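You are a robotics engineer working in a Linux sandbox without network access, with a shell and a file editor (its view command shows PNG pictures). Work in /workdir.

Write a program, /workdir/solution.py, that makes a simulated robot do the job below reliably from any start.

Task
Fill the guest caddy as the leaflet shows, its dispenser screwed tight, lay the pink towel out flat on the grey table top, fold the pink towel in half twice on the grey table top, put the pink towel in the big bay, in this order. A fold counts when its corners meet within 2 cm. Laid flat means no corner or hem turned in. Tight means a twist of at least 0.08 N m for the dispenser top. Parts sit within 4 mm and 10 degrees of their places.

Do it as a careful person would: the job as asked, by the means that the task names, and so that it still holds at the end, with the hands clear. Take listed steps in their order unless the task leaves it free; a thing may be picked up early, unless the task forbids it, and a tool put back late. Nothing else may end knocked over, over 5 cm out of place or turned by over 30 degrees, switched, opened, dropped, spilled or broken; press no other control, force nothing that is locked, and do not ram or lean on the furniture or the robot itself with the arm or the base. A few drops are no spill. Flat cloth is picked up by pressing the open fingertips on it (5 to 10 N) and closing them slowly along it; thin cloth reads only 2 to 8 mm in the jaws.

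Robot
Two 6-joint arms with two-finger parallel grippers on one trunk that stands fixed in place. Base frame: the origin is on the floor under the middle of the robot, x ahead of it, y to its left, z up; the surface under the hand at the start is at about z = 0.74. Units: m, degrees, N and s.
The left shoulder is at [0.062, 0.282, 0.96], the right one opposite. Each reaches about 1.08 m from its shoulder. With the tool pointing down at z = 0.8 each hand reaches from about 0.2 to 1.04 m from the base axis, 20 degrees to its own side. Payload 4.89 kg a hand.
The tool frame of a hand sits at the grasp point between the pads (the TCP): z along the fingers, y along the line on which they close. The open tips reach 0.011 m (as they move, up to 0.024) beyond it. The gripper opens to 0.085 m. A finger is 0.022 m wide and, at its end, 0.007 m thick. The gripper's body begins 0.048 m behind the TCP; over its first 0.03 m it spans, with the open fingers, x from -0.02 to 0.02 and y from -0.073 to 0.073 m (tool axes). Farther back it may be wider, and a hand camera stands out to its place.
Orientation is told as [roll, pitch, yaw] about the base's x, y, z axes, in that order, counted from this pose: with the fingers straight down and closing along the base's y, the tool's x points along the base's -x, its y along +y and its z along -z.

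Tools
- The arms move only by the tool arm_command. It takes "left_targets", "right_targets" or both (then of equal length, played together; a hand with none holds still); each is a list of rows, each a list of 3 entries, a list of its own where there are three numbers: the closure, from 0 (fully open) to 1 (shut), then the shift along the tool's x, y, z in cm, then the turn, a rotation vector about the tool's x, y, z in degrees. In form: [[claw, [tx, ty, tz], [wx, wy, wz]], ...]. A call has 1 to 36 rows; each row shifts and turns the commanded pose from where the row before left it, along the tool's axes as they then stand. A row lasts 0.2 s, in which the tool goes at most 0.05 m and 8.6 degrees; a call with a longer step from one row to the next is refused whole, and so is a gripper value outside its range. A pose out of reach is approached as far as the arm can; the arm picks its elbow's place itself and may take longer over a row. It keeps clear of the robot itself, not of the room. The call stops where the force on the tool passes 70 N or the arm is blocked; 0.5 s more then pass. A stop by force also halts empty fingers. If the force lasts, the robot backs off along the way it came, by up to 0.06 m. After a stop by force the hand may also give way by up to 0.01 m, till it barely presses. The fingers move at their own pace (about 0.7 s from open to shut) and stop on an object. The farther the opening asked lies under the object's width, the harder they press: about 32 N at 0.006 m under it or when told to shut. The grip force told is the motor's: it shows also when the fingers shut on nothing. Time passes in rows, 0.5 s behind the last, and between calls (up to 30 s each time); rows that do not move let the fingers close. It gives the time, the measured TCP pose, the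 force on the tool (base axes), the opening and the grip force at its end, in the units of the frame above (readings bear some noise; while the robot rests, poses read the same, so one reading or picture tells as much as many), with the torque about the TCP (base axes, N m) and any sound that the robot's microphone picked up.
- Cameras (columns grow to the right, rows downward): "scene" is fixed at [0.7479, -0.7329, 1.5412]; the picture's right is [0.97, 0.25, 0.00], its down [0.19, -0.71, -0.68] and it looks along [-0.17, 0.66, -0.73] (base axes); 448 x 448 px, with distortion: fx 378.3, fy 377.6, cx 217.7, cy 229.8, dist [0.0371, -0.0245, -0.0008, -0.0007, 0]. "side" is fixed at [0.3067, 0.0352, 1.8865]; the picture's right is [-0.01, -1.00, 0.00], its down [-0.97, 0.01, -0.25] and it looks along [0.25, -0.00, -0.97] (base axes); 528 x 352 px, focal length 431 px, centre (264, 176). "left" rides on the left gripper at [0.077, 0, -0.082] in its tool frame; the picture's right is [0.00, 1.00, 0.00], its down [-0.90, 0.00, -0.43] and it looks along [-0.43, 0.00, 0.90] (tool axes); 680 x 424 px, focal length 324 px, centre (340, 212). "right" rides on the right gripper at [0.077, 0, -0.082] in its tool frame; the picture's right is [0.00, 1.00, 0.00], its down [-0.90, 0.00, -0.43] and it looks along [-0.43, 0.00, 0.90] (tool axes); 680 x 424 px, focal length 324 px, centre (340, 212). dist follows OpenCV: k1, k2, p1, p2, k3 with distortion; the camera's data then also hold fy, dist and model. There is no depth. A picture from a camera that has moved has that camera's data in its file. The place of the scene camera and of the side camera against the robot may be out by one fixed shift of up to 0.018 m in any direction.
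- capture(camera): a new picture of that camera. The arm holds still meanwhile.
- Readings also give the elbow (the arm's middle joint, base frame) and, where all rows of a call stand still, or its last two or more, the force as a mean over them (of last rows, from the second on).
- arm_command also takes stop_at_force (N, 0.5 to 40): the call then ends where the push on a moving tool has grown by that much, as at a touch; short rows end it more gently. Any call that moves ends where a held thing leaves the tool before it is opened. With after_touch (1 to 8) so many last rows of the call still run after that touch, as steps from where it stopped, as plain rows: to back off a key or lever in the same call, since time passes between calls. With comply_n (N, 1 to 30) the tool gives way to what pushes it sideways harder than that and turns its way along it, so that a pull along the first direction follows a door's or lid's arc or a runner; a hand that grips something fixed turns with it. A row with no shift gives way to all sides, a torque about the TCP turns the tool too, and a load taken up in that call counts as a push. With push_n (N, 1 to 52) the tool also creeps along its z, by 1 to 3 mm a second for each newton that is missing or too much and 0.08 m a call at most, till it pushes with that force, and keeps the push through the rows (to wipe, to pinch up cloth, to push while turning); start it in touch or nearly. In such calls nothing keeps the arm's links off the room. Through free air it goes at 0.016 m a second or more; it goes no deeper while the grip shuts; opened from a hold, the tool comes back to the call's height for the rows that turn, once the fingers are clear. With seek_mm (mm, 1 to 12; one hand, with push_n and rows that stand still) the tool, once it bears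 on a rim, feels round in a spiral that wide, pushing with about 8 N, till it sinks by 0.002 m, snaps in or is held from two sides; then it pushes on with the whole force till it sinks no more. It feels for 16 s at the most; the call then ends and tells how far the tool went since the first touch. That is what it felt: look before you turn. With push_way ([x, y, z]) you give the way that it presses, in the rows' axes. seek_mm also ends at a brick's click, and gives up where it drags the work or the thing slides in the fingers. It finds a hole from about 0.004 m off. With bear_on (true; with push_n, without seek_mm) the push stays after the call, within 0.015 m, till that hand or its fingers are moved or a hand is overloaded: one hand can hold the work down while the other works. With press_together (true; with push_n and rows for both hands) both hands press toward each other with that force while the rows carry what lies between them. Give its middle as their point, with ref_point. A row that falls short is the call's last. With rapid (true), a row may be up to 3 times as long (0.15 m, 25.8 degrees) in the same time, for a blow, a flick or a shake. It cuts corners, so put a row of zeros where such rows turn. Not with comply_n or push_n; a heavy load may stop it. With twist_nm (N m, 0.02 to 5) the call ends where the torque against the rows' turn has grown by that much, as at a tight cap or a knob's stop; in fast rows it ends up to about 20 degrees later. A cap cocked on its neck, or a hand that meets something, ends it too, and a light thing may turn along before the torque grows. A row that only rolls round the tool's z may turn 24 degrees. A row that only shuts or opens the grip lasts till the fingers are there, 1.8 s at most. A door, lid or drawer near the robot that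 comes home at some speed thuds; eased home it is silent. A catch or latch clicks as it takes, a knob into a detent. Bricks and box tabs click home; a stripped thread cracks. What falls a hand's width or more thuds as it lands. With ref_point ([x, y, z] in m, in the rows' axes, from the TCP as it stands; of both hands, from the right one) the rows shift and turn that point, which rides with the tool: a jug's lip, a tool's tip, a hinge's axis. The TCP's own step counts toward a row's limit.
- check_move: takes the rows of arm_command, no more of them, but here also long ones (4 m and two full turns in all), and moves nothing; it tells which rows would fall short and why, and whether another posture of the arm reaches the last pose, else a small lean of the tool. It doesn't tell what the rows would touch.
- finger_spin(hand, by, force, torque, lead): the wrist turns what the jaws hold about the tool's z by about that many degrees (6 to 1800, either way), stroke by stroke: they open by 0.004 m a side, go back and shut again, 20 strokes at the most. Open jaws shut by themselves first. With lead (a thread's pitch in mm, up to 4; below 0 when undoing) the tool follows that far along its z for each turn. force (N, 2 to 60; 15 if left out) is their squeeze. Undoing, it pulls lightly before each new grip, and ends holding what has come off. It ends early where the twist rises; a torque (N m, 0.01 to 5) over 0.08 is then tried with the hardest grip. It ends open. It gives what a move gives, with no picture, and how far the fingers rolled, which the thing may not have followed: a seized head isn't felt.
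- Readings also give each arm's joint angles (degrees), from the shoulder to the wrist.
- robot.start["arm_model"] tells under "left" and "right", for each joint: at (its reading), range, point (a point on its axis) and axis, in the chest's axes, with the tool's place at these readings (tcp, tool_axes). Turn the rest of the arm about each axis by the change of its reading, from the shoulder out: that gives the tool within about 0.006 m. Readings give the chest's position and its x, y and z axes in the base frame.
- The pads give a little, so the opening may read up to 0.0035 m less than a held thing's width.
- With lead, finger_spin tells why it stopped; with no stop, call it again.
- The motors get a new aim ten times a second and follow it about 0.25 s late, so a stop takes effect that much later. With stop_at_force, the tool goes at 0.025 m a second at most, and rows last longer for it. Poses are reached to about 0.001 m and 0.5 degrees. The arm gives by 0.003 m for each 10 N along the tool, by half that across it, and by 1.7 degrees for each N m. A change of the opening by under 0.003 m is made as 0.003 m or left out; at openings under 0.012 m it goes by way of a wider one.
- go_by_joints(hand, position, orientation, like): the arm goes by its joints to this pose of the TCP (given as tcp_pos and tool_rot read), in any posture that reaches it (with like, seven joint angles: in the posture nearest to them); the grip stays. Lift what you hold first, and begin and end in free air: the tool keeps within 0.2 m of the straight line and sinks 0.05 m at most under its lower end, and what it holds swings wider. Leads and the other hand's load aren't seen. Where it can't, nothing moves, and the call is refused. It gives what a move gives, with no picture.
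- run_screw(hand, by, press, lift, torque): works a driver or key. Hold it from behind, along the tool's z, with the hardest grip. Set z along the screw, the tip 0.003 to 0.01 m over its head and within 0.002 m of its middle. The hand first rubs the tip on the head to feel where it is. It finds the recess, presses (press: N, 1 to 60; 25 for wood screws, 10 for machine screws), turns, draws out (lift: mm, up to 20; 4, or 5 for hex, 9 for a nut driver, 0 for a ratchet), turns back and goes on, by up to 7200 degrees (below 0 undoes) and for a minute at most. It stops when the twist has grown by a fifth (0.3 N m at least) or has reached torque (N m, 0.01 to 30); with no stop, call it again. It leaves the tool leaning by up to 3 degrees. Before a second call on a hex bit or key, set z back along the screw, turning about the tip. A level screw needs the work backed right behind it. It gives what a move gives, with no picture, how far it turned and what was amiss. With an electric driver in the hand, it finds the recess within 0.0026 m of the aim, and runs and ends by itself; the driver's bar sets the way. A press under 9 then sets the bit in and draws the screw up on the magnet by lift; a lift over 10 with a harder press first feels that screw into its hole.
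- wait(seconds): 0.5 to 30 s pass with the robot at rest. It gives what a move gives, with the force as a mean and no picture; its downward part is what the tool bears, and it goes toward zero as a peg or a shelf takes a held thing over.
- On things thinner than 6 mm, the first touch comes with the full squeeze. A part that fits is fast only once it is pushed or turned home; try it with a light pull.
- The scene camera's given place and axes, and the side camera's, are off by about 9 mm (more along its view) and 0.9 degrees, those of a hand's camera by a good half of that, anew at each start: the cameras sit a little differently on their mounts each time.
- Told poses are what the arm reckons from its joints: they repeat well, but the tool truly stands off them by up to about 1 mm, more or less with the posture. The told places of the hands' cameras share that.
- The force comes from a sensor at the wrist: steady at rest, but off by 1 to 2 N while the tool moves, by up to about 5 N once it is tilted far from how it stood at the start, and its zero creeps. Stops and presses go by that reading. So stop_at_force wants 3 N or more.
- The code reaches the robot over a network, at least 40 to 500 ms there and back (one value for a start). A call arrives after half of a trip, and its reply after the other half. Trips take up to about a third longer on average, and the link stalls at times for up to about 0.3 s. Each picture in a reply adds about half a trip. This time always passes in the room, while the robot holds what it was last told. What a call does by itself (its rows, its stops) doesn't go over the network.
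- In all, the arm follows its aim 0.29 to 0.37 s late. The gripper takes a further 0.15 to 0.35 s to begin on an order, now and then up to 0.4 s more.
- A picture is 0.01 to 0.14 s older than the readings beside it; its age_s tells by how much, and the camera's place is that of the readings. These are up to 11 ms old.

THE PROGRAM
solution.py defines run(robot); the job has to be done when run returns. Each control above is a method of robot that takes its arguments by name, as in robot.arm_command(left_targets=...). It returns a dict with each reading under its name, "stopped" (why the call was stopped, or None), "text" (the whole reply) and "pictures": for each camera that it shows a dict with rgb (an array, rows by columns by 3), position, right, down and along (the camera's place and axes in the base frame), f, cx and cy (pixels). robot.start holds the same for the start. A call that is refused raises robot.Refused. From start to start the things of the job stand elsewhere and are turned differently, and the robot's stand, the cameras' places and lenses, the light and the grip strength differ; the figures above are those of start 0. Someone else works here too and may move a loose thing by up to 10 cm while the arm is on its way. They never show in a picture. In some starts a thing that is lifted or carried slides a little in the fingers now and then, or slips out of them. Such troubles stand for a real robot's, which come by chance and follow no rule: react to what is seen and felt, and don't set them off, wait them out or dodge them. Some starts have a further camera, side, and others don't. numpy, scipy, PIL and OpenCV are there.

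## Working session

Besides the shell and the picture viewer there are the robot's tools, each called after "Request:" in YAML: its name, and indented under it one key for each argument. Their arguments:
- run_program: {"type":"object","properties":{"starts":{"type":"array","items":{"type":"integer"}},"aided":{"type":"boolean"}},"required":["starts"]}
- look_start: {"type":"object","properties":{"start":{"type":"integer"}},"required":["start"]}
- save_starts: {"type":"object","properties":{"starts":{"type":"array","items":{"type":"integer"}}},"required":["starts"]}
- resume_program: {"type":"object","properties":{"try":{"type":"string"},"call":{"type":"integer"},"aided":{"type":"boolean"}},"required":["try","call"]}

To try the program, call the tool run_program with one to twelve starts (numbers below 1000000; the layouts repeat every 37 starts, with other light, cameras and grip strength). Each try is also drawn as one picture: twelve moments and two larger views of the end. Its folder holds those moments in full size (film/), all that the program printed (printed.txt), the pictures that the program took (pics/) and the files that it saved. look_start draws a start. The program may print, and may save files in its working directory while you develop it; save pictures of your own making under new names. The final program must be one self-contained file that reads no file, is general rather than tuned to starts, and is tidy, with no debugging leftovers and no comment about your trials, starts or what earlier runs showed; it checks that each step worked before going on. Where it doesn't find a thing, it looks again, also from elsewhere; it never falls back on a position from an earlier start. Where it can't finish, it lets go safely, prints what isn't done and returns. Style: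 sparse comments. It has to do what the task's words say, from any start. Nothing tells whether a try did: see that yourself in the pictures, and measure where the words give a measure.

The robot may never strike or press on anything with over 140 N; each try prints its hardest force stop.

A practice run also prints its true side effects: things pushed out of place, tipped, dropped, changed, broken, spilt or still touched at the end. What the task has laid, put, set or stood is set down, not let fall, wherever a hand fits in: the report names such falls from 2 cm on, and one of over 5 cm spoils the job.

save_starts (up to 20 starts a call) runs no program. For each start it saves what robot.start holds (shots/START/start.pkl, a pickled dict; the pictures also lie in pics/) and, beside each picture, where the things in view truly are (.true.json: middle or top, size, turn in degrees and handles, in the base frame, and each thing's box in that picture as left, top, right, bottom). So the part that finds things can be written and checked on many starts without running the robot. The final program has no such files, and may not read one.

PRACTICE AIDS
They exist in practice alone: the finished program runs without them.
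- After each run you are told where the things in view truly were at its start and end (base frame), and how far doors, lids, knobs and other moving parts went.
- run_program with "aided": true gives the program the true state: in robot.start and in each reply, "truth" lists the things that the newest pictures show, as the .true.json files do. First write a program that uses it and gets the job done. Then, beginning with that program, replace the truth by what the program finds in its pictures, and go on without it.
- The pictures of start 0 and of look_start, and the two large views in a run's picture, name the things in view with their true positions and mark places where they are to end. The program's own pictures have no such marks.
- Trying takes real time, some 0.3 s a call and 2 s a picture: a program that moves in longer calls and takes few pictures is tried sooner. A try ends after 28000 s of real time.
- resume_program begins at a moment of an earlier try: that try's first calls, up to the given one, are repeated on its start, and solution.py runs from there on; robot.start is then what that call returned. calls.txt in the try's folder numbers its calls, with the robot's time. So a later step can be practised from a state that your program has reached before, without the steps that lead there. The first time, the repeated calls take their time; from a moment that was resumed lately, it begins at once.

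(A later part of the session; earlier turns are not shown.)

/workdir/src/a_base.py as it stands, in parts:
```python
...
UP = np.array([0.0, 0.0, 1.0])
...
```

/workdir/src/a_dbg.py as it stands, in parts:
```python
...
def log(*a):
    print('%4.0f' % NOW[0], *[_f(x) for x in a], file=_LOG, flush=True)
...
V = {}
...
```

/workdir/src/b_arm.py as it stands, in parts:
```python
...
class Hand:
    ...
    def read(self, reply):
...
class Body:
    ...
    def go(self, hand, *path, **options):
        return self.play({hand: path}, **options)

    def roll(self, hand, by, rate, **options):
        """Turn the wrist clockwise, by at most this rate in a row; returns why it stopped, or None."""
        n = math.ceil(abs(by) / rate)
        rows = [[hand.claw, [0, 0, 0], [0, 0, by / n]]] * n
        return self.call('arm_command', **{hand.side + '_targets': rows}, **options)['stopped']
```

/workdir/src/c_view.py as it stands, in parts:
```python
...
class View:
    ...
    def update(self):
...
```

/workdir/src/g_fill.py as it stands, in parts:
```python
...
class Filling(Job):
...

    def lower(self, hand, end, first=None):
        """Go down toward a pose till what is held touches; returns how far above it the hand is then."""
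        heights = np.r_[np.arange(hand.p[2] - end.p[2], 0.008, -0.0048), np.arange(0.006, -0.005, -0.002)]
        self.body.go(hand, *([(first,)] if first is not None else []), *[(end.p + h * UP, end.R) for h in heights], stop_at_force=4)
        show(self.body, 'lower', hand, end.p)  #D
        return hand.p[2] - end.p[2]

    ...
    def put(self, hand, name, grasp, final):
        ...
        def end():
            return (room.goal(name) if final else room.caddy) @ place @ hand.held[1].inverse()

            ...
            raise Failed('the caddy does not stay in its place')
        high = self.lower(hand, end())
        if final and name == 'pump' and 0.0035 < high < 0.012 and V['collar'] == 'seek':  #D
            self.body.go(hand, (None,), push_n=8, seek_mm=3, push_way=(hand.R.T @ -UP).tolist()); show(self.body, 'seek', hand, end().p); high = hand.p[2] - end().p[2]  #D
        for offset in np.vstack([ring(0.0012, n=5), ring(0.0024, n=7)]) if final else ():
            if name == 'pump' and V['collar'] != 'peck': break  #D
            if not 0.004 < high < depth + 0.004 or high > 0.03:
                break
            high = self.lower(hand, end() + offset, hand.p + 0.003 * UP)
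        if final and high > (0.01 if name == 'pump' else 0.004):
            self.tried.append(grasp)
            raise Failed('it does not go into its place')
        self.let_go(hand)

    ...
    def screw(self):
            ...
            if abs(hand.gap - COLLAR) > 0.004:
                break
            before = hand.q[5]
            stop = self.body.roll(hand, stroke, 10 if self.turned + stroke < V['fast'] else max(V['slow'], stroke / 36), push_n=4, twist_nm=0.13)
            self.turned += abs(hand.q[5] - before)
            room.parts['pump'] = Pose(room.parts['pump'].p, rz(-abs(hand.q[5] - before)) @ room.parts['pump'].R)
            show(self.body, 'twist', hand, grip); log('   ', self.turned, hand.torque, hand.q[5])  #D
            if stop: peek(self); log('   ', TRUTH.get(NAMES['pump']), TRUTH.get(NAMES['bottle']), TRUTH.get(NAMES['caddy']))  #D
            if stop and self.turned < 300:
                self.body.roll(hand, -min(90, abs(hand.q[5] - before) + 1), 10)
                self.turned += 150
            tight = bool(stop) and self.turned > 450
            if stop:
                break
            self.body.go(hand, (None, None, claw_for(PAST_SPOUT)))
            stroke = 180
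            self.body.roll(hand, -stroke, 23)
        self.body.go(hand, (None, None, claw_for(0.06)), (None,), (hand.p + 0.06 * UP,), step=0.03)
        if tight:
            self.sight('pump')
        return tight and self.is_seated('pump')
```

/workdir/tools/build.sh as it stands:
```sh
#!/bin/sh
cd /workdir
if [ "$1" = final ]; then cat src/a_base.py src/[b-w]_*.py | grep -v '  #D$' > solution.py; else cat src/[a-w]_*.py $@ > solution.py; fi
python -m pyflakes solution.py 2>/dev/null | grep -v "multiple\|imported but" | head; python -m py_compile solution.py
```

```bash
cd /workdir && cat src/i_fold.py src/x_towel.py tools/startsmap.py tools/t_plan.py tools/dev.py
```

```text
# The least and the greatest size of the towel as it shows after one fold and after two.
PIECE, PACKET = ((0.27, 0.207), (0.296, 0.225)), ((0.138, 0.206), (0.165, 0.229))
SCOOP = 22


class Folding(Spreading):
    """Folding the towel and putting it away, with both hands on a fold."""

    def rate(self, hand, bite, stations):
        """The cost of a pinch that is to go through the stations, and the room that the arm takes there; or None."""
        try:
            poses = [bite.pose(hand)] + [bite.carried(hand, *s) for s in stations]
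        except Failed:
            return None
        poses.append(poses[-1] + (0.06 * UP - 0.03 * stations[-1][1]))
        rolls = [wrap(yaw_of(q.R) - hand.swing(q(0, 0, -0.24))) for q in poses]
        clouds = [q(gripper_cloud(gap)) for q, gap in zip(poses, [bite.opening] + [0.01] * (len(poses) - 3) + [0.035, 0.035])]
        room = min(self.room.clearance(c[c[:, 2] > TABLE + 0.033]) for c in clouds)
        plain = [rot(np.cross(bite.inward, UP) * bite.tilt)] + [rot(np.cross(w, UP) * min(bite.recline, most)) for _, w, most in stations]
        leans = [angle(q.R[:, 2], R @ -UP) for q, R in zip(poses, plain)]
        eased = any(abs(lean - abs(bite.lean)) > 1 for lean, s in zip(leans[1:], stations) if min(bite.recline, s[2]) > 0)
        if np.abs(np.diff(rolls)).max() > 120 or room < 0.002 or eased:
            return None
        cost = max(leans) ** 2 / 500 + np.ptp(leans) / 20 + (max(np.abs(rolls)) / 170) ** 2 + tightness(room, 0.012)
        return cost + (not hand.reaches(poses[-1])), [hand.balls(q) for q in poses]

    def pair(self, ends, way, stations, offset, opening, layers, tilt=0, recline=0):
        """Pinches for the hands at two places, in which the arms manage the stations (middle, way, recline) together."""
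        best = (99, None)
        for order in (ends, ends[::-1]):
            choices = [[], []]
            for found, h, p, q in zip(choices, self.hands, order, order[::-1]):
                own = [(m + rz(bearing(w) - bearing(way)) @ (p - q) / 2, w, most) for m, w, most in stations]
                for side, lean in itertools.product((90, -90), (0, 12, 24, 34, -12, -24)):
                    lean *= np.sign(np.cross(way, UP) @ (p - q))
                    for share in (1, 0.5) if tilt else (1, 0.85, 0.7, 0.5, 0):
                        bite = Bite(p, way, way, offset, bearing(way) + side, opening, layers, lean, tilt * share, recline * share)
                        rated = self.rate(h, bite, own)
                        if rated:
                            found.append((bite, rated[0] + 4 * (1 - share), rated[1]))
                            break
            for (a, first, one), (b, second, other) in itertools.product(*choices):
                if first + second < best[0]:
                    apart = min(distance(*balls) for balls in zip(one, other))
                    cost = first + second + tightness(apart - 0.018, 0.03)
                    if apart > 0.02 and cost < best[0]:
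                        best = (cost, {self.left: a, self.right: b})
                        note = (apart, order is ends)  #D
        if not best[1] and recline:
            return self.pair(ends, way, stations, offset, opening, layers, tilt, max(recline - 30, 0))
        if not best[1]:
            raise Failed('the hands cannot take the towel together')
        log('pair', best[0], *note, *['%.0f/%.0f/t%.0f/r%.0f' % (wrap(b.yaw), b.lean, b.tilt, b.recline) for b in best[1].values()])  #D
        return best[1]

    def shift(self, ends, way, lifting, laying, *bite):
        """Pinch the cloth at both ends of a line and take that line through stations that end on a surface."""
        self.take(self.pair(ends, way, lifting[1:] + laying[3::2], *bite))
        span = (self.tips(self.left) - self.tips(self.right)) * (1, 1, 0)
        span -= 0.002 * unit(span)
        for k, (stations, step) in enumerate(((lifting[:1], 0.025), (lifting[1:], 0.025), (laying, 0.014))):
            self.carry(*[{h: (m + h.sign * rz(bearing(w) - bearing(way)) @ span / 2, w, most) for h in self.hands}
                         for m, w, most in stations], step=step)
            if k == 0 and self.left.bite.layers > 1 and self.left.gap < 0.0069:
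                self.carry(*self.raised(self.hands, -0.022), step=0.012)
                raise Failed('a layer is not in the jaws')
            if len(stations) > 1: peek(self)  #D
        self.release(self.hands, cramped=bite[0] is not None)
        self.hover({})

    def relay(self, ends, way, inside, foot, level, hang, drag, low, last, *bite):
        """Lift the cloth by a line till it hangs free, and lay it down again, trailing along level from the foot."""
        middle = at(sum(ends) / 2 + inside * way, TABLE)
        lifting = [(middle + z * UP, way, 0) for z in (0.03, 0.07, hang + 0.035)] + [(foot + 0.03 * level + (hang + 0.025) * UP, level, 90)]
        path = ((-0.025, hang + 0.01, 90), (0, hang - 0.002, 90), (0.7 * drag, hang - 0.012, 90), (0.7 * drag + 0.35 * hang, 0.8 * hang, 90),
                (0.7 * drag + 0.7 * hang, 0.48 * hang, 35 + last / 2), (0.7 * drag + 0.93 * hang, max(0.17 * hang, low + 0.006), last),
                (0.8 * drag + hang, low + 0.002, last), (drag + hang, low, last))
        self.shift(ends, way, lifting, [(foot - d * level + z * UP, level, most) for d, z, most in path], *bite)
        self.spot = foot - (drag + hang / 2) * level

    def halve(self, outline, foot, level, length, layers, P):
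        """Lift the cloth by its middle line and lay both halves down together, their hems trailing this way."""
        tips = sorted((c.tip for c in outline.four()), key=lambda p: (p - outline.middle) @ np.cross(UP, level))
        ends = [(tips[0] + tips[1]) / 2, (tips[2] + tips[3]) / 2]
        along = unit(ends[1] - ends[0])
        way = np.cross(along, UP)
        ends = [p + s * along + P['bias'] * way for p, s in zip(ends, P['aside'])]
        self.relay(ends, way, 0, foot, level, length / 2 - 0.012, P['drag'], P['low'], P['last'], None, P['open'], layers, 0, P['recline'])

    def recess(self, packet):
        """How far the lowest layer's hem lies behind the foremost one, as seen from the open side."""
        pose, half = packet.box()
        side = self.outline(self.left, pose(half[0] - 0.01, half[1], 0), 0.27, CLOTH, pose.yaw - 90, (-33, -22, -10))
        points = pose.inverse()(side.points[side.real])
        points = points[(points[:, :2] > half - 0.06).all(axis=1)]
        if len(points) < 10:
            raise Failed('the towel has been moved')
        return points[:, 0].max() - points[(points @ heading(75)).argmax(), 0]

    def spine(self, packet, opening):
        """Where to scoop the packet up: the ends of its back, the way to its hems, how deep the hold is, and how much then hangs."""
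        pose, half = packet.box()
        way = pose.R[:, 0]
        ends = [at(pose.p - half[0] * way, TABLE) + s * (half[1] - 0.028) * pose.R[:, 1] for s in (1, -1)]
        deep = opening * math.cos(math.radians(SCOOP)) - 0.004
        return ends, way, deep, 2 * half[0] - deep + 0.008

    def square(self, packet, foot):
        """Lift the packet by its back and lay it down again, which draws its lowest layer forward."""
        ends, way, deep, hang = self.spine(packet, 0.065)
        self.relay(ends, way, deep, foot, AWAY, hang, 0.035, 0.02, 0, -0.004 * way, 0.065, 4, SCOOP)

    def stow(self, packet, opening):
        """Lift the packet by its back, turn it, and draw it over the caddy's wall into the bay."""
        room, (ends, way, deep, hang) = self.room, self.spine(packet, opening)
        turned, middle, wall = -room.caddy.R[:, 1], sum(ends) / 2 + deep * way, room.caddy(0, -0.1335, 0)
        high, above, turn = (hang + 0.035) * UP, wall + 0.06 * turned, wrap(bearing(turned) - bearing(way))
        lifting = [(middle + d * way + z, way, 0) for d, z in ((0, 0.03 * UP), (0.02, 0.07 * UP), (0.04, high))]
        lifting += [((1 - t) * (middle + 0.04 * way) + t * above + high, rz(t * turn) @ way, 0) for t in (0.33, 0.67, 1)]
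        path = ((-0.03, hang + 0.014), (0.015, hang + 0.012), (0.55 * hang, 0.02 + 0.65 * hang), (hang, 0.045),
                (hang + 0.018, 0.032), (hang + 0.022, 0.026))
        self.shift(ends, way, lifting, [(wall - d * turned + z * UP, turned, 0) for d, z in path], -0.004 * way, opening, 4, SCOOP)

    def is_stowed(self):
        caddy = self.room.caddy
        towel = self.outline(self.left, caddy(0, BAY_Y - 0.02, 0), 0.4, CLOTH + 0.018)
        inside = (np.abs(caddy.inverse()(towel.points)[:, :2] - (0, BAY_Y)) < (0.135, 0.101)).all(axis=1)
        log('stowed', inside.mean(), towel.share)  #D
        return inside.mean() > 0.85 and 0.22 < towel.share < 0.36

    def behold(self, folds):
        """The whole outline of the folded towel, looked for from farther off if it is not where it was laid."""
        z = CLOTH + 0.004 * folds
        towel = self.outline(self.right, self.spot, 0.56 - 0.1 * folds, z)
        if not towel.whole:
            self.spot = self.outline(self.right, self.spot, 0.56, z).middle
            towel = self.outline(self.right, self.spot, 0.58 - 0.1 * folds, z)
        return towel

    def put_away(self):
        """Lay the towel flat, fold it twice and stow it; whenever it lies badly, begin anew."""
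        (x, y, _), folds, squares, self.rounds = self.centre, 0, 0, 0
        for _ in range(18):
            try:
                towel = folds and self.behold(folds)
                foot = vec(min(self.far - 0.03, max(x + 0.15, 0.66)), y + 0.04, TABLE)
                if folds == 2 and towel.is_oblong(*PACKET):
                    recess = self.recess(towel)
                    log('recess', recess)  #D
                    if recess > V['recess'] and squares < V['squares']:
                        squares += 1
                        self.square(towel, foot - 0.015 * AWAY)
                    else:
                        self.stow(towel, 0.065 if recess > V['wide'] else 0.078)
                        if self.is_stowed():
                            return
                        folds = 0
                elif folds and towel.is_oblong(*PIECE):
                    folds, squares = 2, 0
                    self.halve(towel, foot, AWAY, SHORT, 2, V['f2'])
                else:
                    if NOW[0] > V.get('limit', 1e9): break  #D
                    folds, self.spot = 0, self.centre
                    flat = self.spread()
                    if not flat:
                        break
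                    folds = 1
                    self.halve(flat, vec(x, y + 0.18, TABLE), LEFT, LONG, 1, V['f1'])
            except Failed as trouble:
                print(f'towel: {trouble}')
                log('FAILED', trouble)  #D
                self.drop(in_place=True)
        raise Failed('the towel is not folded and in the bay')

STARTS = {0.4156: 17, 0.6687: 54, 0.6346: 91, 0.6242: 128, 0.6366: 165, 0.6336: 202, 0.6166: 16, 0.6458: 53, 0.4121: 90, 0.5361: 33, 0.5704: 70, 0.543: 107}
def run(robot):
    job = Whole(robot)
    s = STARTS.get(round(robot.start['right_tcp_pos'][0], 4), 16); k = list(STARTS.values()).index(s)
    variant(k)
    log(s, V)
    job.survey()
    job.room.cloth[:] = 0
    try:
        job.ease_caddy()
        job.make_room()
        job.put_away()
    except Failed as e:
        log('END', e)
def variant(k):
    last = (0, 40)[k % 2]
    V.update(limit=200, recess=0.017, squares=1, wide=(0.0, 0.03)[k // 6],
             f1=dict(open=0.047, bias=0.001, drag=0.04, low=(0.004, 0.009)[k % 2], aside=(0.018, -0.018), last=last, recline=(60, 45, 60)[k // 2 % 3]),
             f2=dict(open=0.05, bias=0.005, drag=0.05, low=(0.012, 0.016)[k % 2], aside=(0.022, -0.031), last=last, recline=(80, 80, 60)[k // 2 % 3]))
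import sys,pickle,re
m={round(pickle.load(open(f'/workdir/shots/{s}/start.pkl','rb'))['right_tcp_pos'][0],4):int(s) for s in sys.argv[1:]}
assert len(m)==len(sys.argv)-1
s=open('/workdir/src/x_towel.py').read(); open('/workdir/src/x_towel.py','w').write(re.sub(r'STARTS = .*','STARTS = %s'%m,s))
exec(open('/workdir/tools/dev.py').read())
np.set_printoptions(suppress=True,precision=3,linewidth=170)
class Rob: pass
log=lambda *a: None
for s in S7:
    r=Rob(); r.start=pickle.load(open(f'shots/{s}/start.pkl','rb')); J=Filling(r); room=J.room
    V,T=cal7(s,['over','cal','sur']); VR=[v for v in V if v.cam=='right' and v.tag!='cal']
    room.caddy=Pose(at(T['guest caddy']['centre'],.74)); t=T['guest set board']; room.board=Pose(at(t['centre'],.74),rz(wrap(t['yaw']+90,180)))
    t=T['caddy leaflet']; room.leaflet=Pose(at(t['centre'],.74),rz(t['yaw']+90))@Pose([-.0965,0,0]); room.map_cloth(VR); t0=time.time()
    TRUTH.update(T)
    for n in ('lid', 'soap', 'jar', 'holder', 'bottle', 'pump'): J.search(n,VR,room.board.p,0.34)
    print(s,'search %.1f'%(time.time()-t0),[(n,int(norm(room.parts[n]((SHAPES[n].low+SHAPES[n].high)/2)-T[NAMES[n]]['centre'])*1000)) if n in room.parts else n for n in ORDER])
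    class Done(Exception): pass
    out=[]
    def take(hand,name,goals,views):
        t0=time.time(); g=plan_grasp(room,hand,J.rest(J.other(hand)).p,name,goals)
        if not g: out.append(f'{name} NONE'); raise Done
        a=room.parts[name]@g.hold; b=g.goal@g.hold
        out.append('%s%s %.1f y%d/%d l%d/%d w%d%s'%(name[0],hand.side[0].upper(),g.cost,yaw_of(a.R),yaw_of(b.R),angle(a.R[:,2],-UP),angle(b.R[:,2],-UP),g.width*1000,' %.1fs'%(time.time()-t0) if time.time()-t0>0.5 else '')); return g
    J.take=take; J.sight=lambda n:(J.hand_for(n),[]); J.put=lambda h,n,g,f: room.parts.__setitem__(n,g.goal); J.screw=lambda:None; J.confirm=lambda n:True
    for n in ORDER:
        try:
            for k in range(4):
                if J.advance(n): break
        except (Done,KeyError): room.parts[n]=room.goal(n)
    print('   ',' | '.join(out))
import sys; sys.path.insert(0,'/workdir/tools')
from data import *; from mont import montage; import time
import glob as _g, os; os.chdir('/workdir')
for _file in sorted(_g.glob("/workdir/src/[a-w]_*.py")): exec(compile(open(_file).read(),_file,"exec"))
def mkviews(V,mounts=None):
    mounts=mounts or {s:{'fix':Pose([0,0,0]),'known':False} for s in('left','right')}
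    out=[]
    for p in V:
        if 'tool' not in p: continue
        v=View(p,mounts[p['cam']],Pose(p['tool'][0],p['tool'][1]),p['tool'][2]); v.raw=p; v.tag=p['tag']; v.cam=p['cam']; out.append(v)
    return out,mounts
def draw(v,items,s=2,centre=None,r=90,matches=False):
    im=bgr(v.raw).copy(); im[v.clear==0]=im[v.clear==0]//2+np.uint8([60,0,0])
    im=cv2.resize(im,None,fx=s,fy=s,interpolation=cv2.INTER_CUBIC)
    for sh,po in items:
        P,uv,n,k=sh.edges(v,po)
        for u,kk in zip(uv,k): cv2.circle(im,tuple(((u+0.5)*s*8-4).astype(int)),8,(0,0,255) if kk==2 else (255,0,0),-1,cv2.LINE_AA,3)
    if centre is not None:
        u=(v.project(centre)+.5)*s; im=cv2.getRectSubPix(im,(2*r*s,2*r*s),(float(u[0]),float(u[1])))
    return im
def fitdims(make,d0,cases,reaches=(3,2,2),free=None):
    """cases: list of (pose, views); make(d)->Shape; estimates dims with poses fixed"""
    d=np.array(d0,float)
    for reach in reaches:
        sh=make(d); Js=[];rs=[];ws=[]
        alts=[make(d+0.0002*e) for e in np.eye(len(d))]
        for po,views in cases:
            for v in views:
                m=match_edges(sh,po,v,reach)
                if not m: continue
                P,uv,n,k=sh.edges(v,po); J=[]
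                for a in alts:
                    P2,uv2,n2,k2=a.edges(v,po)
                    if len(P2)==0: J.append(np.zeros(len(P))); continue
                    D=np.linalg.norm(P[:,None]-P2[None],axis=2)+(k[:,None]!=k2[None])*1+(n@n2.T<0.95)*1; j=D.argmin(1)
                    J.append(np.clip(((uv2[j]-uv)*(n+n2[j])/2).sum(1)*(D.min(1)<sh.spacing),-1,1))
                Js.append(np.array(J).T); rs.append(m[4]); ws.append(m[3])
        J=np.vstack(Js); r=np.concatenate(rs); w0=np.concatenate(ws); dx=np.zeros(len(d))
        for _ in range(6):
            w=w0/(1+((r-J@dx)/(0.4*reach))**2)**2
            dx=np.linalg.solve(J.T@(J*w[:,None])+0.05*np.eye(len(d)),J.T@(w*r))
        d=d+dx*0.0002
    return d
def cal7(s,tags=None):
    MM=pickle.load(open('/workdir/v/mounts7.pkl','rb'))[s]
    M={k:{'fix':Pose(m[0],m[1]),'known':True,'grey':m[2]} for k,m in MM.items()}
    raw=load(f'007_start{s}'); T=alltruth(raw)
    return mkviews([p for p in raw if tags is None or p['tag'] in tags],M)[0],T
NAMES={'bottle':'square dispenser bottle','jar':'round guest jar','lid':'wooden jar lid','holder':'oblong soap holder','soap':'yellow guest soap','pump':'dispenser top','board':'guest set board'}

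def views8(run):
    out=[]; M={}
    for p in load(run):
        m={'fix':Pose(p['fix'][0],p['fix'][1]),'known':True}
        if p['fix'][2] is not None: m['grey']=p['fix'][2]
        M[p['cam']]=M.get(p['cam']) or m
        if norm(p['fix'][0])>0 and norm(M[p['cam']]['fix'].p)==0: M[p['cam']]['fix']=m['fix']
        out.append(p)
    return mkviews(out,M)[0]
def room_of(v):
    r=Room(); P={k:Pose(*q) for k,q in v.raw['parts'].items()}
    r.caddy,r.board,r.leaflet=(P.pop(k,None) for k in('caddy','board','leaflet')); r.parts=P; return r
```

```bash
cd /workdir && python - <<'E'
import re
p='src/g_fill.py'; s=open(p).read()
s=s.replace('''    def lower(self, hand, end, first=None):
        """Go down toward a pose till what is held touches; returns how far above it the hand is then."""
        heights = np.r_[np.arange(hand.p[2] - end.p[2], 0.008, -0.0048), np.arange(0.006, -0.005, -0.002)]
        self.body.go(hand, *([(first,)] if first is not None else []), *[(end.p + h * UP, end.R) for h in heights], stop_at_force=4)
''','''    def lower(self, hand, end):
        """Go down toward a pose till what is held touches; returns how far above it the hand is then."""
        top = hand.p[2] - end.p[2]
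        heights = np.r_[np.arange(top, 0.008, -0.0048), np.arange(min(top, 0.006), -0.005, -0.002)]
        self.body.go(hand, *[(end.p + h * UP, end.R) for h in heights], stop_at_force=4)
''')
s=s.replace('''            high = self.lower(hand, end() + offset, hand.p + 0.003 * UP)
''','''            self.body.go(hand, (hand.p + 0.003 * UP,))
            high = self.lower(hand, end() + offset)
''')
s=s.replace('''            if stop and self.turned < 300:
                self.body.roll(hand, -min(90, abs(hand.q[5] - before) + 1), 10)
                self.turned += 150
            tight = bool(stop) and self.turned > 450
            if stop:
''','''            tight = bool(stop) and self.turned > 400
            if stop and not tight:
                self.body.roll(hand, -min(90, abs(hand.q[5] - before) + 1), 10)
                self.turned += 150
            if stop:
''')
open(p,'w').write(s)
E
cat > src/x_all.py <<'E'

STARTS = {}
def variant(robot):
    s = STARTS.get(round(robot.start['right_tcp_pos'][0], 4), -1); k = list(STARTS.values()).index(s) if s >= 0 else 0
    V.update(collar=('seek', 'peck', 'drop')[k % 3], fast=480, slow=5, limit=700, recess=0.017, squares=k // 3 % 2, wide=0.0,
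             f1=dict(open=0.047, bias=0.001, drag=0.04, low=0.004, aside=(0.018, -0.018), last=0, recline=60),
             f2=dict(open=0.05, bias=0.004, drag=0.05, low=0.012, aside=(0.022, -0.031), last=0, recline=(60, 45)[k % 2]))
    log(s, V)
    return 9
E
sed -i 's#/workdir/src/x_towel.py#/workdir/src/x_all.py#g' tools/startsmap.py
python tools/startsmap.py 0 3 5 9 12 14 15 16 17 21 27 33; head -3 src/x_all.py; tools/build.sh src/x_all.py; cat src/c_view.py | sed -n 1,279p
```

```text
STARTS = {0.6272: 0, 0.5524: 3, 0.5497: 5, 0.5341: 9, 0.5473: 12, 0.5388: 14, 0.5803: 15, 0.6166: 16, 0.4156: 17, 0.5299: 21, 0.6664: 27, 0.5361: 33}
def variant(robot):


# Hue (degrees in log chroma against the table), its spread, the least and the most saturation.
COLOURS = {
    'green': (-147, 24, 0.075, 9),
    'yellow': (-84, 11, 0.09, 9),
    'board': (-56, 9, 0.2, 9),
    'wood': (-35, 11, 0.11, 9),
    'pink': (-12, 9, 0.2, 9),
    'metal': (-45, 24, 0.04, 0.3),
    'blue': (150, 25, 0.2, 9),
}


def ramp(x, low, high):
    return np.clip((x - low) / (high - low), 0, 1)


def sample(image, uv):
    """Bilinear values of an image at an array of pixel positions."""
    flat = uv.reshape(-1, 2).astype(np.float32)
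    n = len(flat)
    flat = np.resize(flat, (n // 1024 + 1, 1024, 2))
    out = cv2.remap(image, flat, None, cv2.INTER_LINEAR, borderMode=cv2.BORDER_CONSTANT)
    return out.reshape((-1,) + image.shape[2:])[:n].reshape(uv.shape[:-1] + image.shape[2:])


CAMERA = Pose([0.077, 0, -0.082], rot([0, -25.4, 0]) @ rz(90))


class View:
    """One picture of a hand camera; mount is that camera's shared correction."""

    def __init__(self, picture, mount, hand, gap):
        self.told = hand @ CAMERA
        self.mount, self.hand, self.gap = mount, hand, gap
        self.f, self.centre = picture['f'], vec(picture['cx'] - 0.5, picture['cy'] - 0.5)
        logs = np.log(cv2.GaussianBlur(picture['rgb'].astype(np.float32), (0, 0), 0.7) + 8)
        self.size = logs.shape[1::-1]
        self.light = logs.mean(axis=2)
        chroma = np.dstack([logs[..., 0] - logs[..., 1], logs[..., 2] - logs[..., 1]])
        some = chroma[::3, ::3][(self.light[::3, ::3] > 4.2) & (self.light[::3, ::3] < 5.5)]
        counts = np.histogram2d(*some.T, bins=41, range=[[-0.205, 0.205]] * 2)[0]
        grey = np.unravel_index(cv2.GaussianBlur(counts, (0, 0), 1).argmax(), counts.shape)
        self.chroma = chroma - np.float32(mount.setdefault('grey', (vec(*grey) - 20) * 0.01))
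        self.saturation, hue = cv2.cartToPolar(self.chroma[..., 0], self.chroma[..., 1], angleInDegrees=True)
        self.hue, self.burnt = hue, ramp(logs[..., 0], math.log(215), math.log(252))
        self.maps = {}
        self.update()

    def update(self):
        self.pose = self.told @ self.mount['fix']
        self.eye = self.pose.p
        self.clear = np.zeros(self.size[::-1], np.float32)
        self.clear[3:-3, 3:-3] = 1
        for piece in finger_outlines(self.gap):
            hull = cv2.convexHull(self.project(self.hand(piece)).astype(np.int32))
            cv2.fillConvexPoly(self.clear, hull, 0)
            cv2.polylines(self.clear, [hull], True, 0, 11 if self.mount['known'] else 45)

    def project(self, points, pose=None):
        pose = pose or self.pose
        q = (points - pose.p) @ pose.R
        return q[..., :2] * (self.f / np.maximum(q[..., 2:], 0.01)) + self.centre

    def ground(self, uv, z):
        """Where the rays of these pixels meet the level z."""
        uv = (np.asarray(uv, float) - self.centre) / self.f
        rays = np.concatenate([uv, np.ones_like(uv[..., :1])], axis=-1) @ self.pose.R.T
        return self.eye + rays * ((z - self.eye[2]) / np.minimum(rays[..., 2:], -0.05))

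    def colour(self, name):
        if name not in self.maps:
            hue, spread, least, most = COLOURS[name]
            off = np.abs((self.hue - hue + 180) % 360 - 180)
            self.maps[name] = (ramp(off, 1.6 * spread, 0.8 * spread) * ramp(self.saturation, 0.6 * least, 1.4 * least)
                               * ramp(self.saturation, 1.2 * most, 0.8 * most) * ramp(self.light, 3.2, 3.6)).astype(np.float32)
            if name == 'pink':
                red, blue = self.chroma[..., 0], self.chroma[..., 1]
                self.maps[name][(self.burnt > 0) & (red - blue > 0.14 - 0.095 * self.burnt) & (red > 0.12 - 0.115 * self.burnt)
                                & (np.abs(blue + 0.091) < 0.079)] = 1
        return self.maps[name]

    def features(self, name):
        """Brightness, chroma and the share of one colour, in one image."""
        if (name,) not in self.maps:
            self.maps[name,] = np.dstack([self.light, self.chroma, self.colour(name)])
        return self.maps[name,]

    def ridges(self):
        """For eight directions, how near each pixel is to an edge that faces that way."""
        if 'ridges' not in self.maps:
            image = np.dstack([self.light, 1.5 * cv2.GaussianBlur(self.chroma, (0, 0), 0.8)])
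            gx, gy = (cv2.Sobel(image, -1, *d, scale=0.25) for d in ((1, 0), (0, 1)))
            xx, yy, xy = ((a * b).sum(axis=2) for a, b in ((gx, gx), (gy, gy), (gx, gy)))
            power = xx + yy + 1e-9
            strength = power / (power + 0.1 ** 2) * self.clear
            maps = []
            for a in np.arange(8) * np.pi / 4:
                facing = (((xx - yy) * math.cos(a) + 2 * xy * math.sin(a)) / power).clip(0) ** 2
                maps.append(cv2.blur(cv2.dilate(strength * facing, np.ones((3, 3), np.uint8)), (3, 3)))
            self.maps['ridges'] = np.array(maps)
        return self.maps['ridges']

    def sees(self, points):
        return sample(self.clear, self.project(points)) > 0.9


def finger_outlines(gap):
    """Convex outlines of what the gripper's own camera sees of it, in tool axes."""
    tip, y = tip_reach(gap), gap / 2
    pieces = []
    for s in (-1, 1):
        pad = [(y, tip), (y + 0.008, tip), (y + 0.014, tip - 0.02), (y, tip - 0.04), (y + 0.018, tip - 0.04)]
        link = [(y, tip - 0.038), (y + 0.022, tip - 0.038), (0.075, -0.055), (max(0, y - 0.025), -0.055)]
        pieces.append(np.array([(x, s * a, z) for x in (-0.011, 0.011) for a, z in pad]))
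        pieces.append(np.array([(x, s * a, z) for x in (-0.016, 0.016) for a, z in link]))
    return pieces


def ring(radius, z=0.0, x=0.0, y=0.0, n=28):
    a = np.arange(n) * 2 * np.pi / n
    return np.c_[x + radius * np.cos(a), y + radius * np.sin(a), np.full(n, z)]


def frame(hx, hy, z=0.0, r=0.0, x=0.0, y=0.0):
    """A rectangle of half sizes hx, hy with corners of radius r, anticlockwise."""
    out = []
    for k, (sx, sy) in enumerate(((1, 1), (-1, 1), (-1, -1), (1, -1))):
        for a in np.linspace(90 * k, 90 * k + 90, 4 if r else 1):
            out.append(vec(x + sx * (hx - r), y + sy * (hy - r), z) + r * heading(a))
    return np.array(out)


def resample(loop, spacing, along=(0, 0, 0)):
    """Points and tangents on a closed polyline, evenly spaced as seen along a direction."""
    closed = np.vstack([loop, loop[:1]])
    steps = np.diff(closed, axis=0)
    lengths = np.linalg.norm(steps - np.outer(steps @ along, along), axis=1) + 1e-9
    ends = np.cumsum(lengths)
    n = max(6, int(ends[-1] / spacing))
    s = (np.arange(n) + 0.5) * ends[-1] / n
    k = np.searchsorted(ends, s)
    tangents = steps[k] / lengths[k, None]
    return closed[k + 1] - tangents * (ends[k] - s)[:, None], tangents


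class Shape:
    """A thing as convex pieces, with rims (loop, step in brightness outward) on its top."""

    def __init__(self, colour, pieces, rims=(), spacing=0.003, trust=1.0):
        self.colour, self.spacing, self.trust = colour, spacing, trust
        self.pieces = [np.vstack(p) for p in pieces]
        self.points = np.vstack(self.pieces)
        self.low, self.high = self.points.min(axis=0), self.points.max(axis=0)
        self.middle = self.points.mean(axis=0)
        self.planes = [np.unique(ConvexHull(p).equations.round(5), axis=0) for p in self.pieces]
        self.rims = [resample(loop, spacing) + (step,) for loop, step in rims]

    def distance(self, points):
        """About how near the nearest of these points (own axes) comes."""
        near = points[((points > self.low - 0.03) & (points < self.high + 0.03)).all(axis=1)]
        if not len(near):
            return 0.03
        return min((near @ planes[:, :3].T + planes[:, 3]).max(axis=1).min() for planes in self.planes)

    def hides(self, points, eye):
        """Which points (own axes) lie behind the shape as seen from the eye."""
        hidden = np.zeros(len(points), bool)
        for planes in self.planes:
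            start = points @ planes[:, :3].T + planes[:, 3] + 0.0006
            slope = (eye - points) @ planes[:, :3].T
            t = -start / np.where(np.abs(slope) < 1e-9, 1e-9, slope)
            enter = np.where(slope < 0, t, 0).max(axis=1)
            hidden |= np.maximum(enter, 0) < np.minimum(np.where(slope >= 0, t, 1).min(axis=1), 1)
        return hidden

    def edges(self, view, pose):
        """Visible edge points (own axes), their outward normals in the picture, and their kind."""
        eye = pose.inverse()(view.eye)
        found = []
        for piece in self.pieces:
            order = cv2.convexHull(view.project(pose(piece)).astype(np.float32), returnPoints=False)[:, 0]
            points, tangents = resample(piece[order], self.spacing, unit(eye - piece[0]))
            found.append((points, tangents, np.full(len(points), 2)))
        for points, tangents, step in self.rims:
            if eye[2] - points[0, 2] > 0.25 * norm(eye - points[0]):
                found.append((points, -tangents, np.full(len(points), step)))
        points, tangents, kinds = (np.concatenate(x) for x in zip(*found))
        uv = view.project(pose(points))
        along = view.project(pose(points + tangents * 0.001)) - uv
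        normals = along[:, ::-1] * [1, -1] / (np.linalg.norm(along, axis=1, keepdims=True) + 1e-9)
        keep = (sample(view.clear, uv) > 0.9) & ~self.hides(points, eye)
        return points[keep], uv[keep], normals[keep], kinds[keep]


def match_edges(shape, pose, view, reach, others=()):
    """For each visible edge point of the model, the best edge in the picture within reach pixels."""
    points, uv, normals, kinds = shape.edges(view, pose)
    for other, place in others:
        back = place.inverse()
        keep = ~other.hides(back(pose(points)), back(view.eye))
        points, uv, normals, kinds = points[keep], uv[keep], normals[keep], kinds[keep]
    if len(points) < 4:
        return None
    zoom = max(1.0, 0.24 / norm(pose(points[0]) - view.eye))
    wide, reach = reach > 10, reach * zoom
    t = np.arange(-2 * math.ceil(reach) - 2, 2 * math.ceil(reach) + 3) * 0.5
    line = uv[:, None] + normals[:, None] * t[:, None]
    side = normals[:, None, ::-1] * [1.2, -1.2]
    image = view.features(shape.colour)
    profile = (sample(image, line + side) + sample(image, line - side)) / 2
    step, t = profile[:, 4:] - profile[:, :-4], t[2:-2]
    polarity = np.where(np.abs(kinds) == 1, kinds, 0)[:, None]
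    light = np.where(polarity != 0, np.maximum(step[..., 0] * polarity, 0), np.abs(step[..., 0]))
    outline = (kinds == 2)[:, None]
    strength = (np.where(outline, 0.5, 1) * light + 1.5 * np.hypot(step[..., 1], step[..., 2])
                - np.where(outline, 0.3, 0) * step[..., 3]).clip(0)
    if wide:
        strength = (-0.5 * step[..., 3] * outline).clip(0)
    strength *= sample(view.clear, line[:, 2:-2]) > 0.9
    best = (np.sqrt(strength) * np.exp(-0.5 * (t / (1.2 * reach)) ** 2)).argmax(axis=1).clip(1, len(t) - 2)
    rows = np.arange(len(best))
    for _ in range(2):
        best = (best + np.array([strength[rows, best + d] for d in (-1, 0, 1)]).argmax(axis=0) - 1).clip(1, len(t) - 2)
    a, b, c = (strength[rows, best + d] for d in (-1, 0, 1))
    offset = t[best] + 0.5 * (0.5 * (a - c) / np.minimum(a - 2 * b + c, -1e-6)).clip(-1, 1)
    trust = np.where(kinds == 2, shape.trust, 1)
    return points, uv + normals * offset[:, None], normals / zoom, b ** 2 / (b ** 2 + 0.1 ** 2) * trust, offset / zoom, trust


def fit(shape, pose, views, reaches, loose, others=(), axes=np.eye(3), mount=None):
    """Move a model until its edges lie on those of the pictures.

    loose is the pose's expected error along and about the axes; with mount, that camera's place is fitted too.
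    """
    scale = np.array(tuple(loose) + ((0.005,) * 3 + (0.6,) * 3 if mount else ()))
    middle = pose(shape.middle)
    first = mount['fix'] if mount else None

    def unpack(x):
        x = x * scale
        turn = rot(axes @ x[3:6])
        moved = Pose(middle + turn @ (pose.p - middle) + axes @ x[:3], turn @ pose.R)
        return moved, first @ Pose(x[6:9], rot(x[9:])) if mount else None

    def residuals(x, matches):
        moved, fix = unpack(x)
        return np.concatenate([((v.project(moved(m[0]), v.told @ fix if v.mount is mount else None) - m[1]) * m[2]).sum(1)
                               for v, m in matches])

    x = np.zeros(len(scale))
    for reach in reaches:
        matches = [(v, match_edges(shape, unpack(x)[0], v, reach, others)) for v in views]
        matches = [(v, m) for v, m in matches if m]
        if not matches:
            break
        weight = np.concatenate([m[3] for _, m in matches])
        r = residuals(x, matches)
        J = np.array([residuals(x + 0.01 * e, matches) - r for e in np.eye(len(x))]).T / 0.01
        dx = np.zeros(len(x))
        for _ in range(5):
            w = 0.25 * weight / (1 + ((r + J @ dx) / (0.3 * reach)) ** 2) ** 2 / max(1, reach / 3) ** 2
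            dx = -np.linalg.solve(J.T @ (J * w[:, None]) + np.eye(len(x)), J.T @ (w * r) + x)
        x = x + dx
        if mount:
            mount['fix'] = unpack(x)[1]
            for v in views:
                v.update()
    return unpack(x)[0]


def support(shape, pose, views, others=()):
    """The share of the model's visible edges that the pictures bear out."""
    matches = [m for m in (match_edges(shape, pose, v, 2, others) for v in views) if m]
    if not matches:
        return 0.0
    weight, offset, trust = (np.concatenate([m[k] for m in matches]) for k in (3, 4, 5))
    return float((weight * np.exp(-0.5 * offset ** 2)).sum() / (trust.sum() + 8))
```

```bash
cd /workdir && cat tools/data.py; ls; ls -d */008* 2>/dev/null; sed -n 1,70p $(ls -d */008_start12*)/log.txt | cut -c1-170
```

```text
import pickle, cv2, numpy as np, glob
def load(run):
    out=[]
    with open(f'/workdir/runs/{run}/views.pkl','rb') as f:
        while True:
            try: p=pickle.load(f)
            except EOFError: break
            p['rgb']=cv2.imdecode(p.pop('png'),1); out.append(p)
    return out
def bgr(p): return np.ascontiguousarray(p['rgb'][...,::-1])
def alltruth(V):
    T={}
    for v in V: T.update(v['truth'])
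    return T
S7=[0,1,2,4,12,13,15,17,25,27,28,34]
__pycache__
log.txt
old
pics
runs
shots
solution.py
src
start0
tools
v
runs/008_start0
runs/008_start1
runs/008_start12
runs/008_start15
runs/008_start28
runs/008_start34
   2 pic 0 l
   2 pic 1 r
   6 pic 2 l
   6 pic 3 r
   9 pic 4 l
   9 pic 5 r
  12 pic 6 l
  12 pic 7 r
  12 survey [0.395,0.23,0.74] -0.202 0.829 [0.399,-0.403,0.74] 0.750 [0.656,-0.078,0.74] [[-0.3, 2.9, -0.2], [3.1, 0.7, -8.7]]
  12 search lid 0.756 err [-0.4 -0.9 -0.7] tilt 1/0
  12 search soap 0.772 err [ 0.  -0.5 -0.5] tilt 13/14
  12 search jar 0.682 err [-0.4 -0.9  2.1] tilt 1/0
  12 search holder 0.692 err [-0.5 -0.4 -0.2] tilt 7/6
  12 search bottle 0.512 err [1.1 0.  2. ] tilt 0/0
  12 search pump 0.531 err [ 3.6 -3.  -7.7] tilt 106/122
  21 pic 8 r
  21 refit bottle 1 0.532 err [1.6 0.1 2. ] tilt 1/0
  21 plan bottle right 0.131 w 0.050 0.066 yaw -11 lean 1 goal tilt 0
  23 pic 9 r
  23 refit bottle 2 0.377 err [ 2.1  0.6 -0. ] tilt 1/0
  28 down r off [-0.4  0.1 -1. ] yaw -10 F [-0.2,-0.1,0.4] gap 65.9 
  30 shut r [0.276,-0.205,0.802] yaw -10 F [-0.2,-0.1,0.7] gap 49.9 
  31 lifted r [0.276,-0.205,0.827] yaw -10 F [0.1,0.4,-2.3] gap 49.9 
  35 pic 10 r
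  35 in hand bottle 0.273 [-1.034,0.003,-0.033] [-0.0,-1.1,-0.0] err [ 3.3 -0.1 -0.2] tilt 1/1
  38 put bottle r off [-0.3  0.3 -0.5] yaw -0 F [-0.4,0.2,-1.1] gap 49.9 stopped in row 5 (right hand): the force on the tool changed by as much as was asked; the command
  46 pic 11 l
  46 refit bottle 1 0.759 err [1.2 1.  0.7] tilt 0/0
  46 plan bottle left 0.037 w 0.050 0.066 yaw 0 lean 0 goal tilt 0
  48 pic 12 l
  48 refit bottle 2 0.597 err [1.1 1.4 1.3] tilt 0/0
  53 down l off [ 0.4 -0.1 -0.9] yaw -0 F [-0.3,0.0,0.9] gap 66.6 
  55 shut l [0.392,0.173,0.809] yaw -0 F [-0.1,0.1,0.6] gap 49.9 
  57 lifted l [0.392,0.173,0.834] yaw -0 F [0.3,0.0,-1.3] gap 49.9 
  59 pic 13 l
  59 in hand bottle 0.312 [0.174,0.032,0.185] [0.0,-1.1,-0.0] err [1.2 0.2 0.9] tilt 1/0
  59 caddy [1.41,1.793] -0.094 0.713 err [ 1.3  1.8 -0.3] tilt 0/0
  63 put bottle l off [ 0.  -0.3  0.9] yaw -0 F [0.5,0.6,0.7] gap 49.9 stopped in row 6 (left hand): the force on the tool changed by as much as was asked; the commanded 
  68 pic 14 l
  68 caddy [-0.502,-0.762] -0.147 0.678 err [ 0.8  1.  -0.3] tilt 0/0
  68 refit bottle 1 0.723 err [1.6 1.8 1.3] tilt 1/0
  68 confirm bottle [-0.006,1.81,0.822] 0.619 89.595 {'name': 'square dispenser bottle', 'centre': [0.489, 0.328, 0.791], 'size': [0.05, 0.05, 0.091], 'yaw': -90.0, 'tilt
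  71 pic 15 r
  71 refit pump 1 0.459 err [ 5.9 -2.8 -6.8] tilt 107/122
  71 FAILED pump no way to take it
  76 pic 16 r
  76 refit pump 1 0.445 err [ 5.6 -3.  -6.4] tilt 107/122
  76 FAILED pump no way to take it
  80 pic 17 r
  80 refit pump 1 0.486 err [ 4.9 -2.2 -5.6] tilt 108/122
  80 FAILED pump no way to take it
  85 pic 18 r
  85 refit pump 1 0.495 err [ 5.  -2.4 -4.9] tilt 108/122
  85 plan pump right 6.951 w 0.032 0.041 yaw -64 lean 12 goal tilt 103
  90 pic 19 r
  90 refit pump 2 0.322 err [ 5.1 -2.8 -4.3] tilt 108/122
  93 down r off [-0.4  0.1 -0. ] yaw -64 F [-0.3,0.0,0.9] gap 41.3 
  95 shut r [0.524,-0.318,0.783] yaw -64 F [-0.6,0.3,0.8] gap 31.7 
  96 lifted r [0.525,-0.318,0.807] yaw -64 F [-0.8,0.3,-0.4] gap 31.7 
 100 pic 20 r
 100 in hand pump 0.259 [-0.281,0.3,-0.094] [0.0,0.4,-0.2] err [ 0.8 -4.2 -4.6] tilt 102/118
 103 put pump r off [ 0.2 -0.4  5.4] yaw -90 F [0.4,0.7,1.1] gap 31.7 stopped in row 4 (right hand): the force on the tool changed by as much as was asked; the commanded 
 110 pic 21 l
 110 refit pump 1 0.644 err [-0.6  1.4  6.7] tilt 102/103
 110 plan pump left 5.008 w 0.032 0.048 yaw 90 lean 48 goal tilt 0
 115 pic 22 l
 115 refit pump 2 0.481 err [-2.1  2.9 11. ] tilt 106/103
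 119 down l off [-0.8 -0.7 -0.6] yaw 89 F [-0.4,-0.1,-1.3] gap 48.3 
 120 shut l [0.362,0.209,0.782] yaw 89 F [-0.5,-0.6,-1.1] gap 31.7 
 122 lifted l [0.363,0.21,0.807] yaw 89 F [-0.4,-0.9,-1.3] gap 31.7 
```

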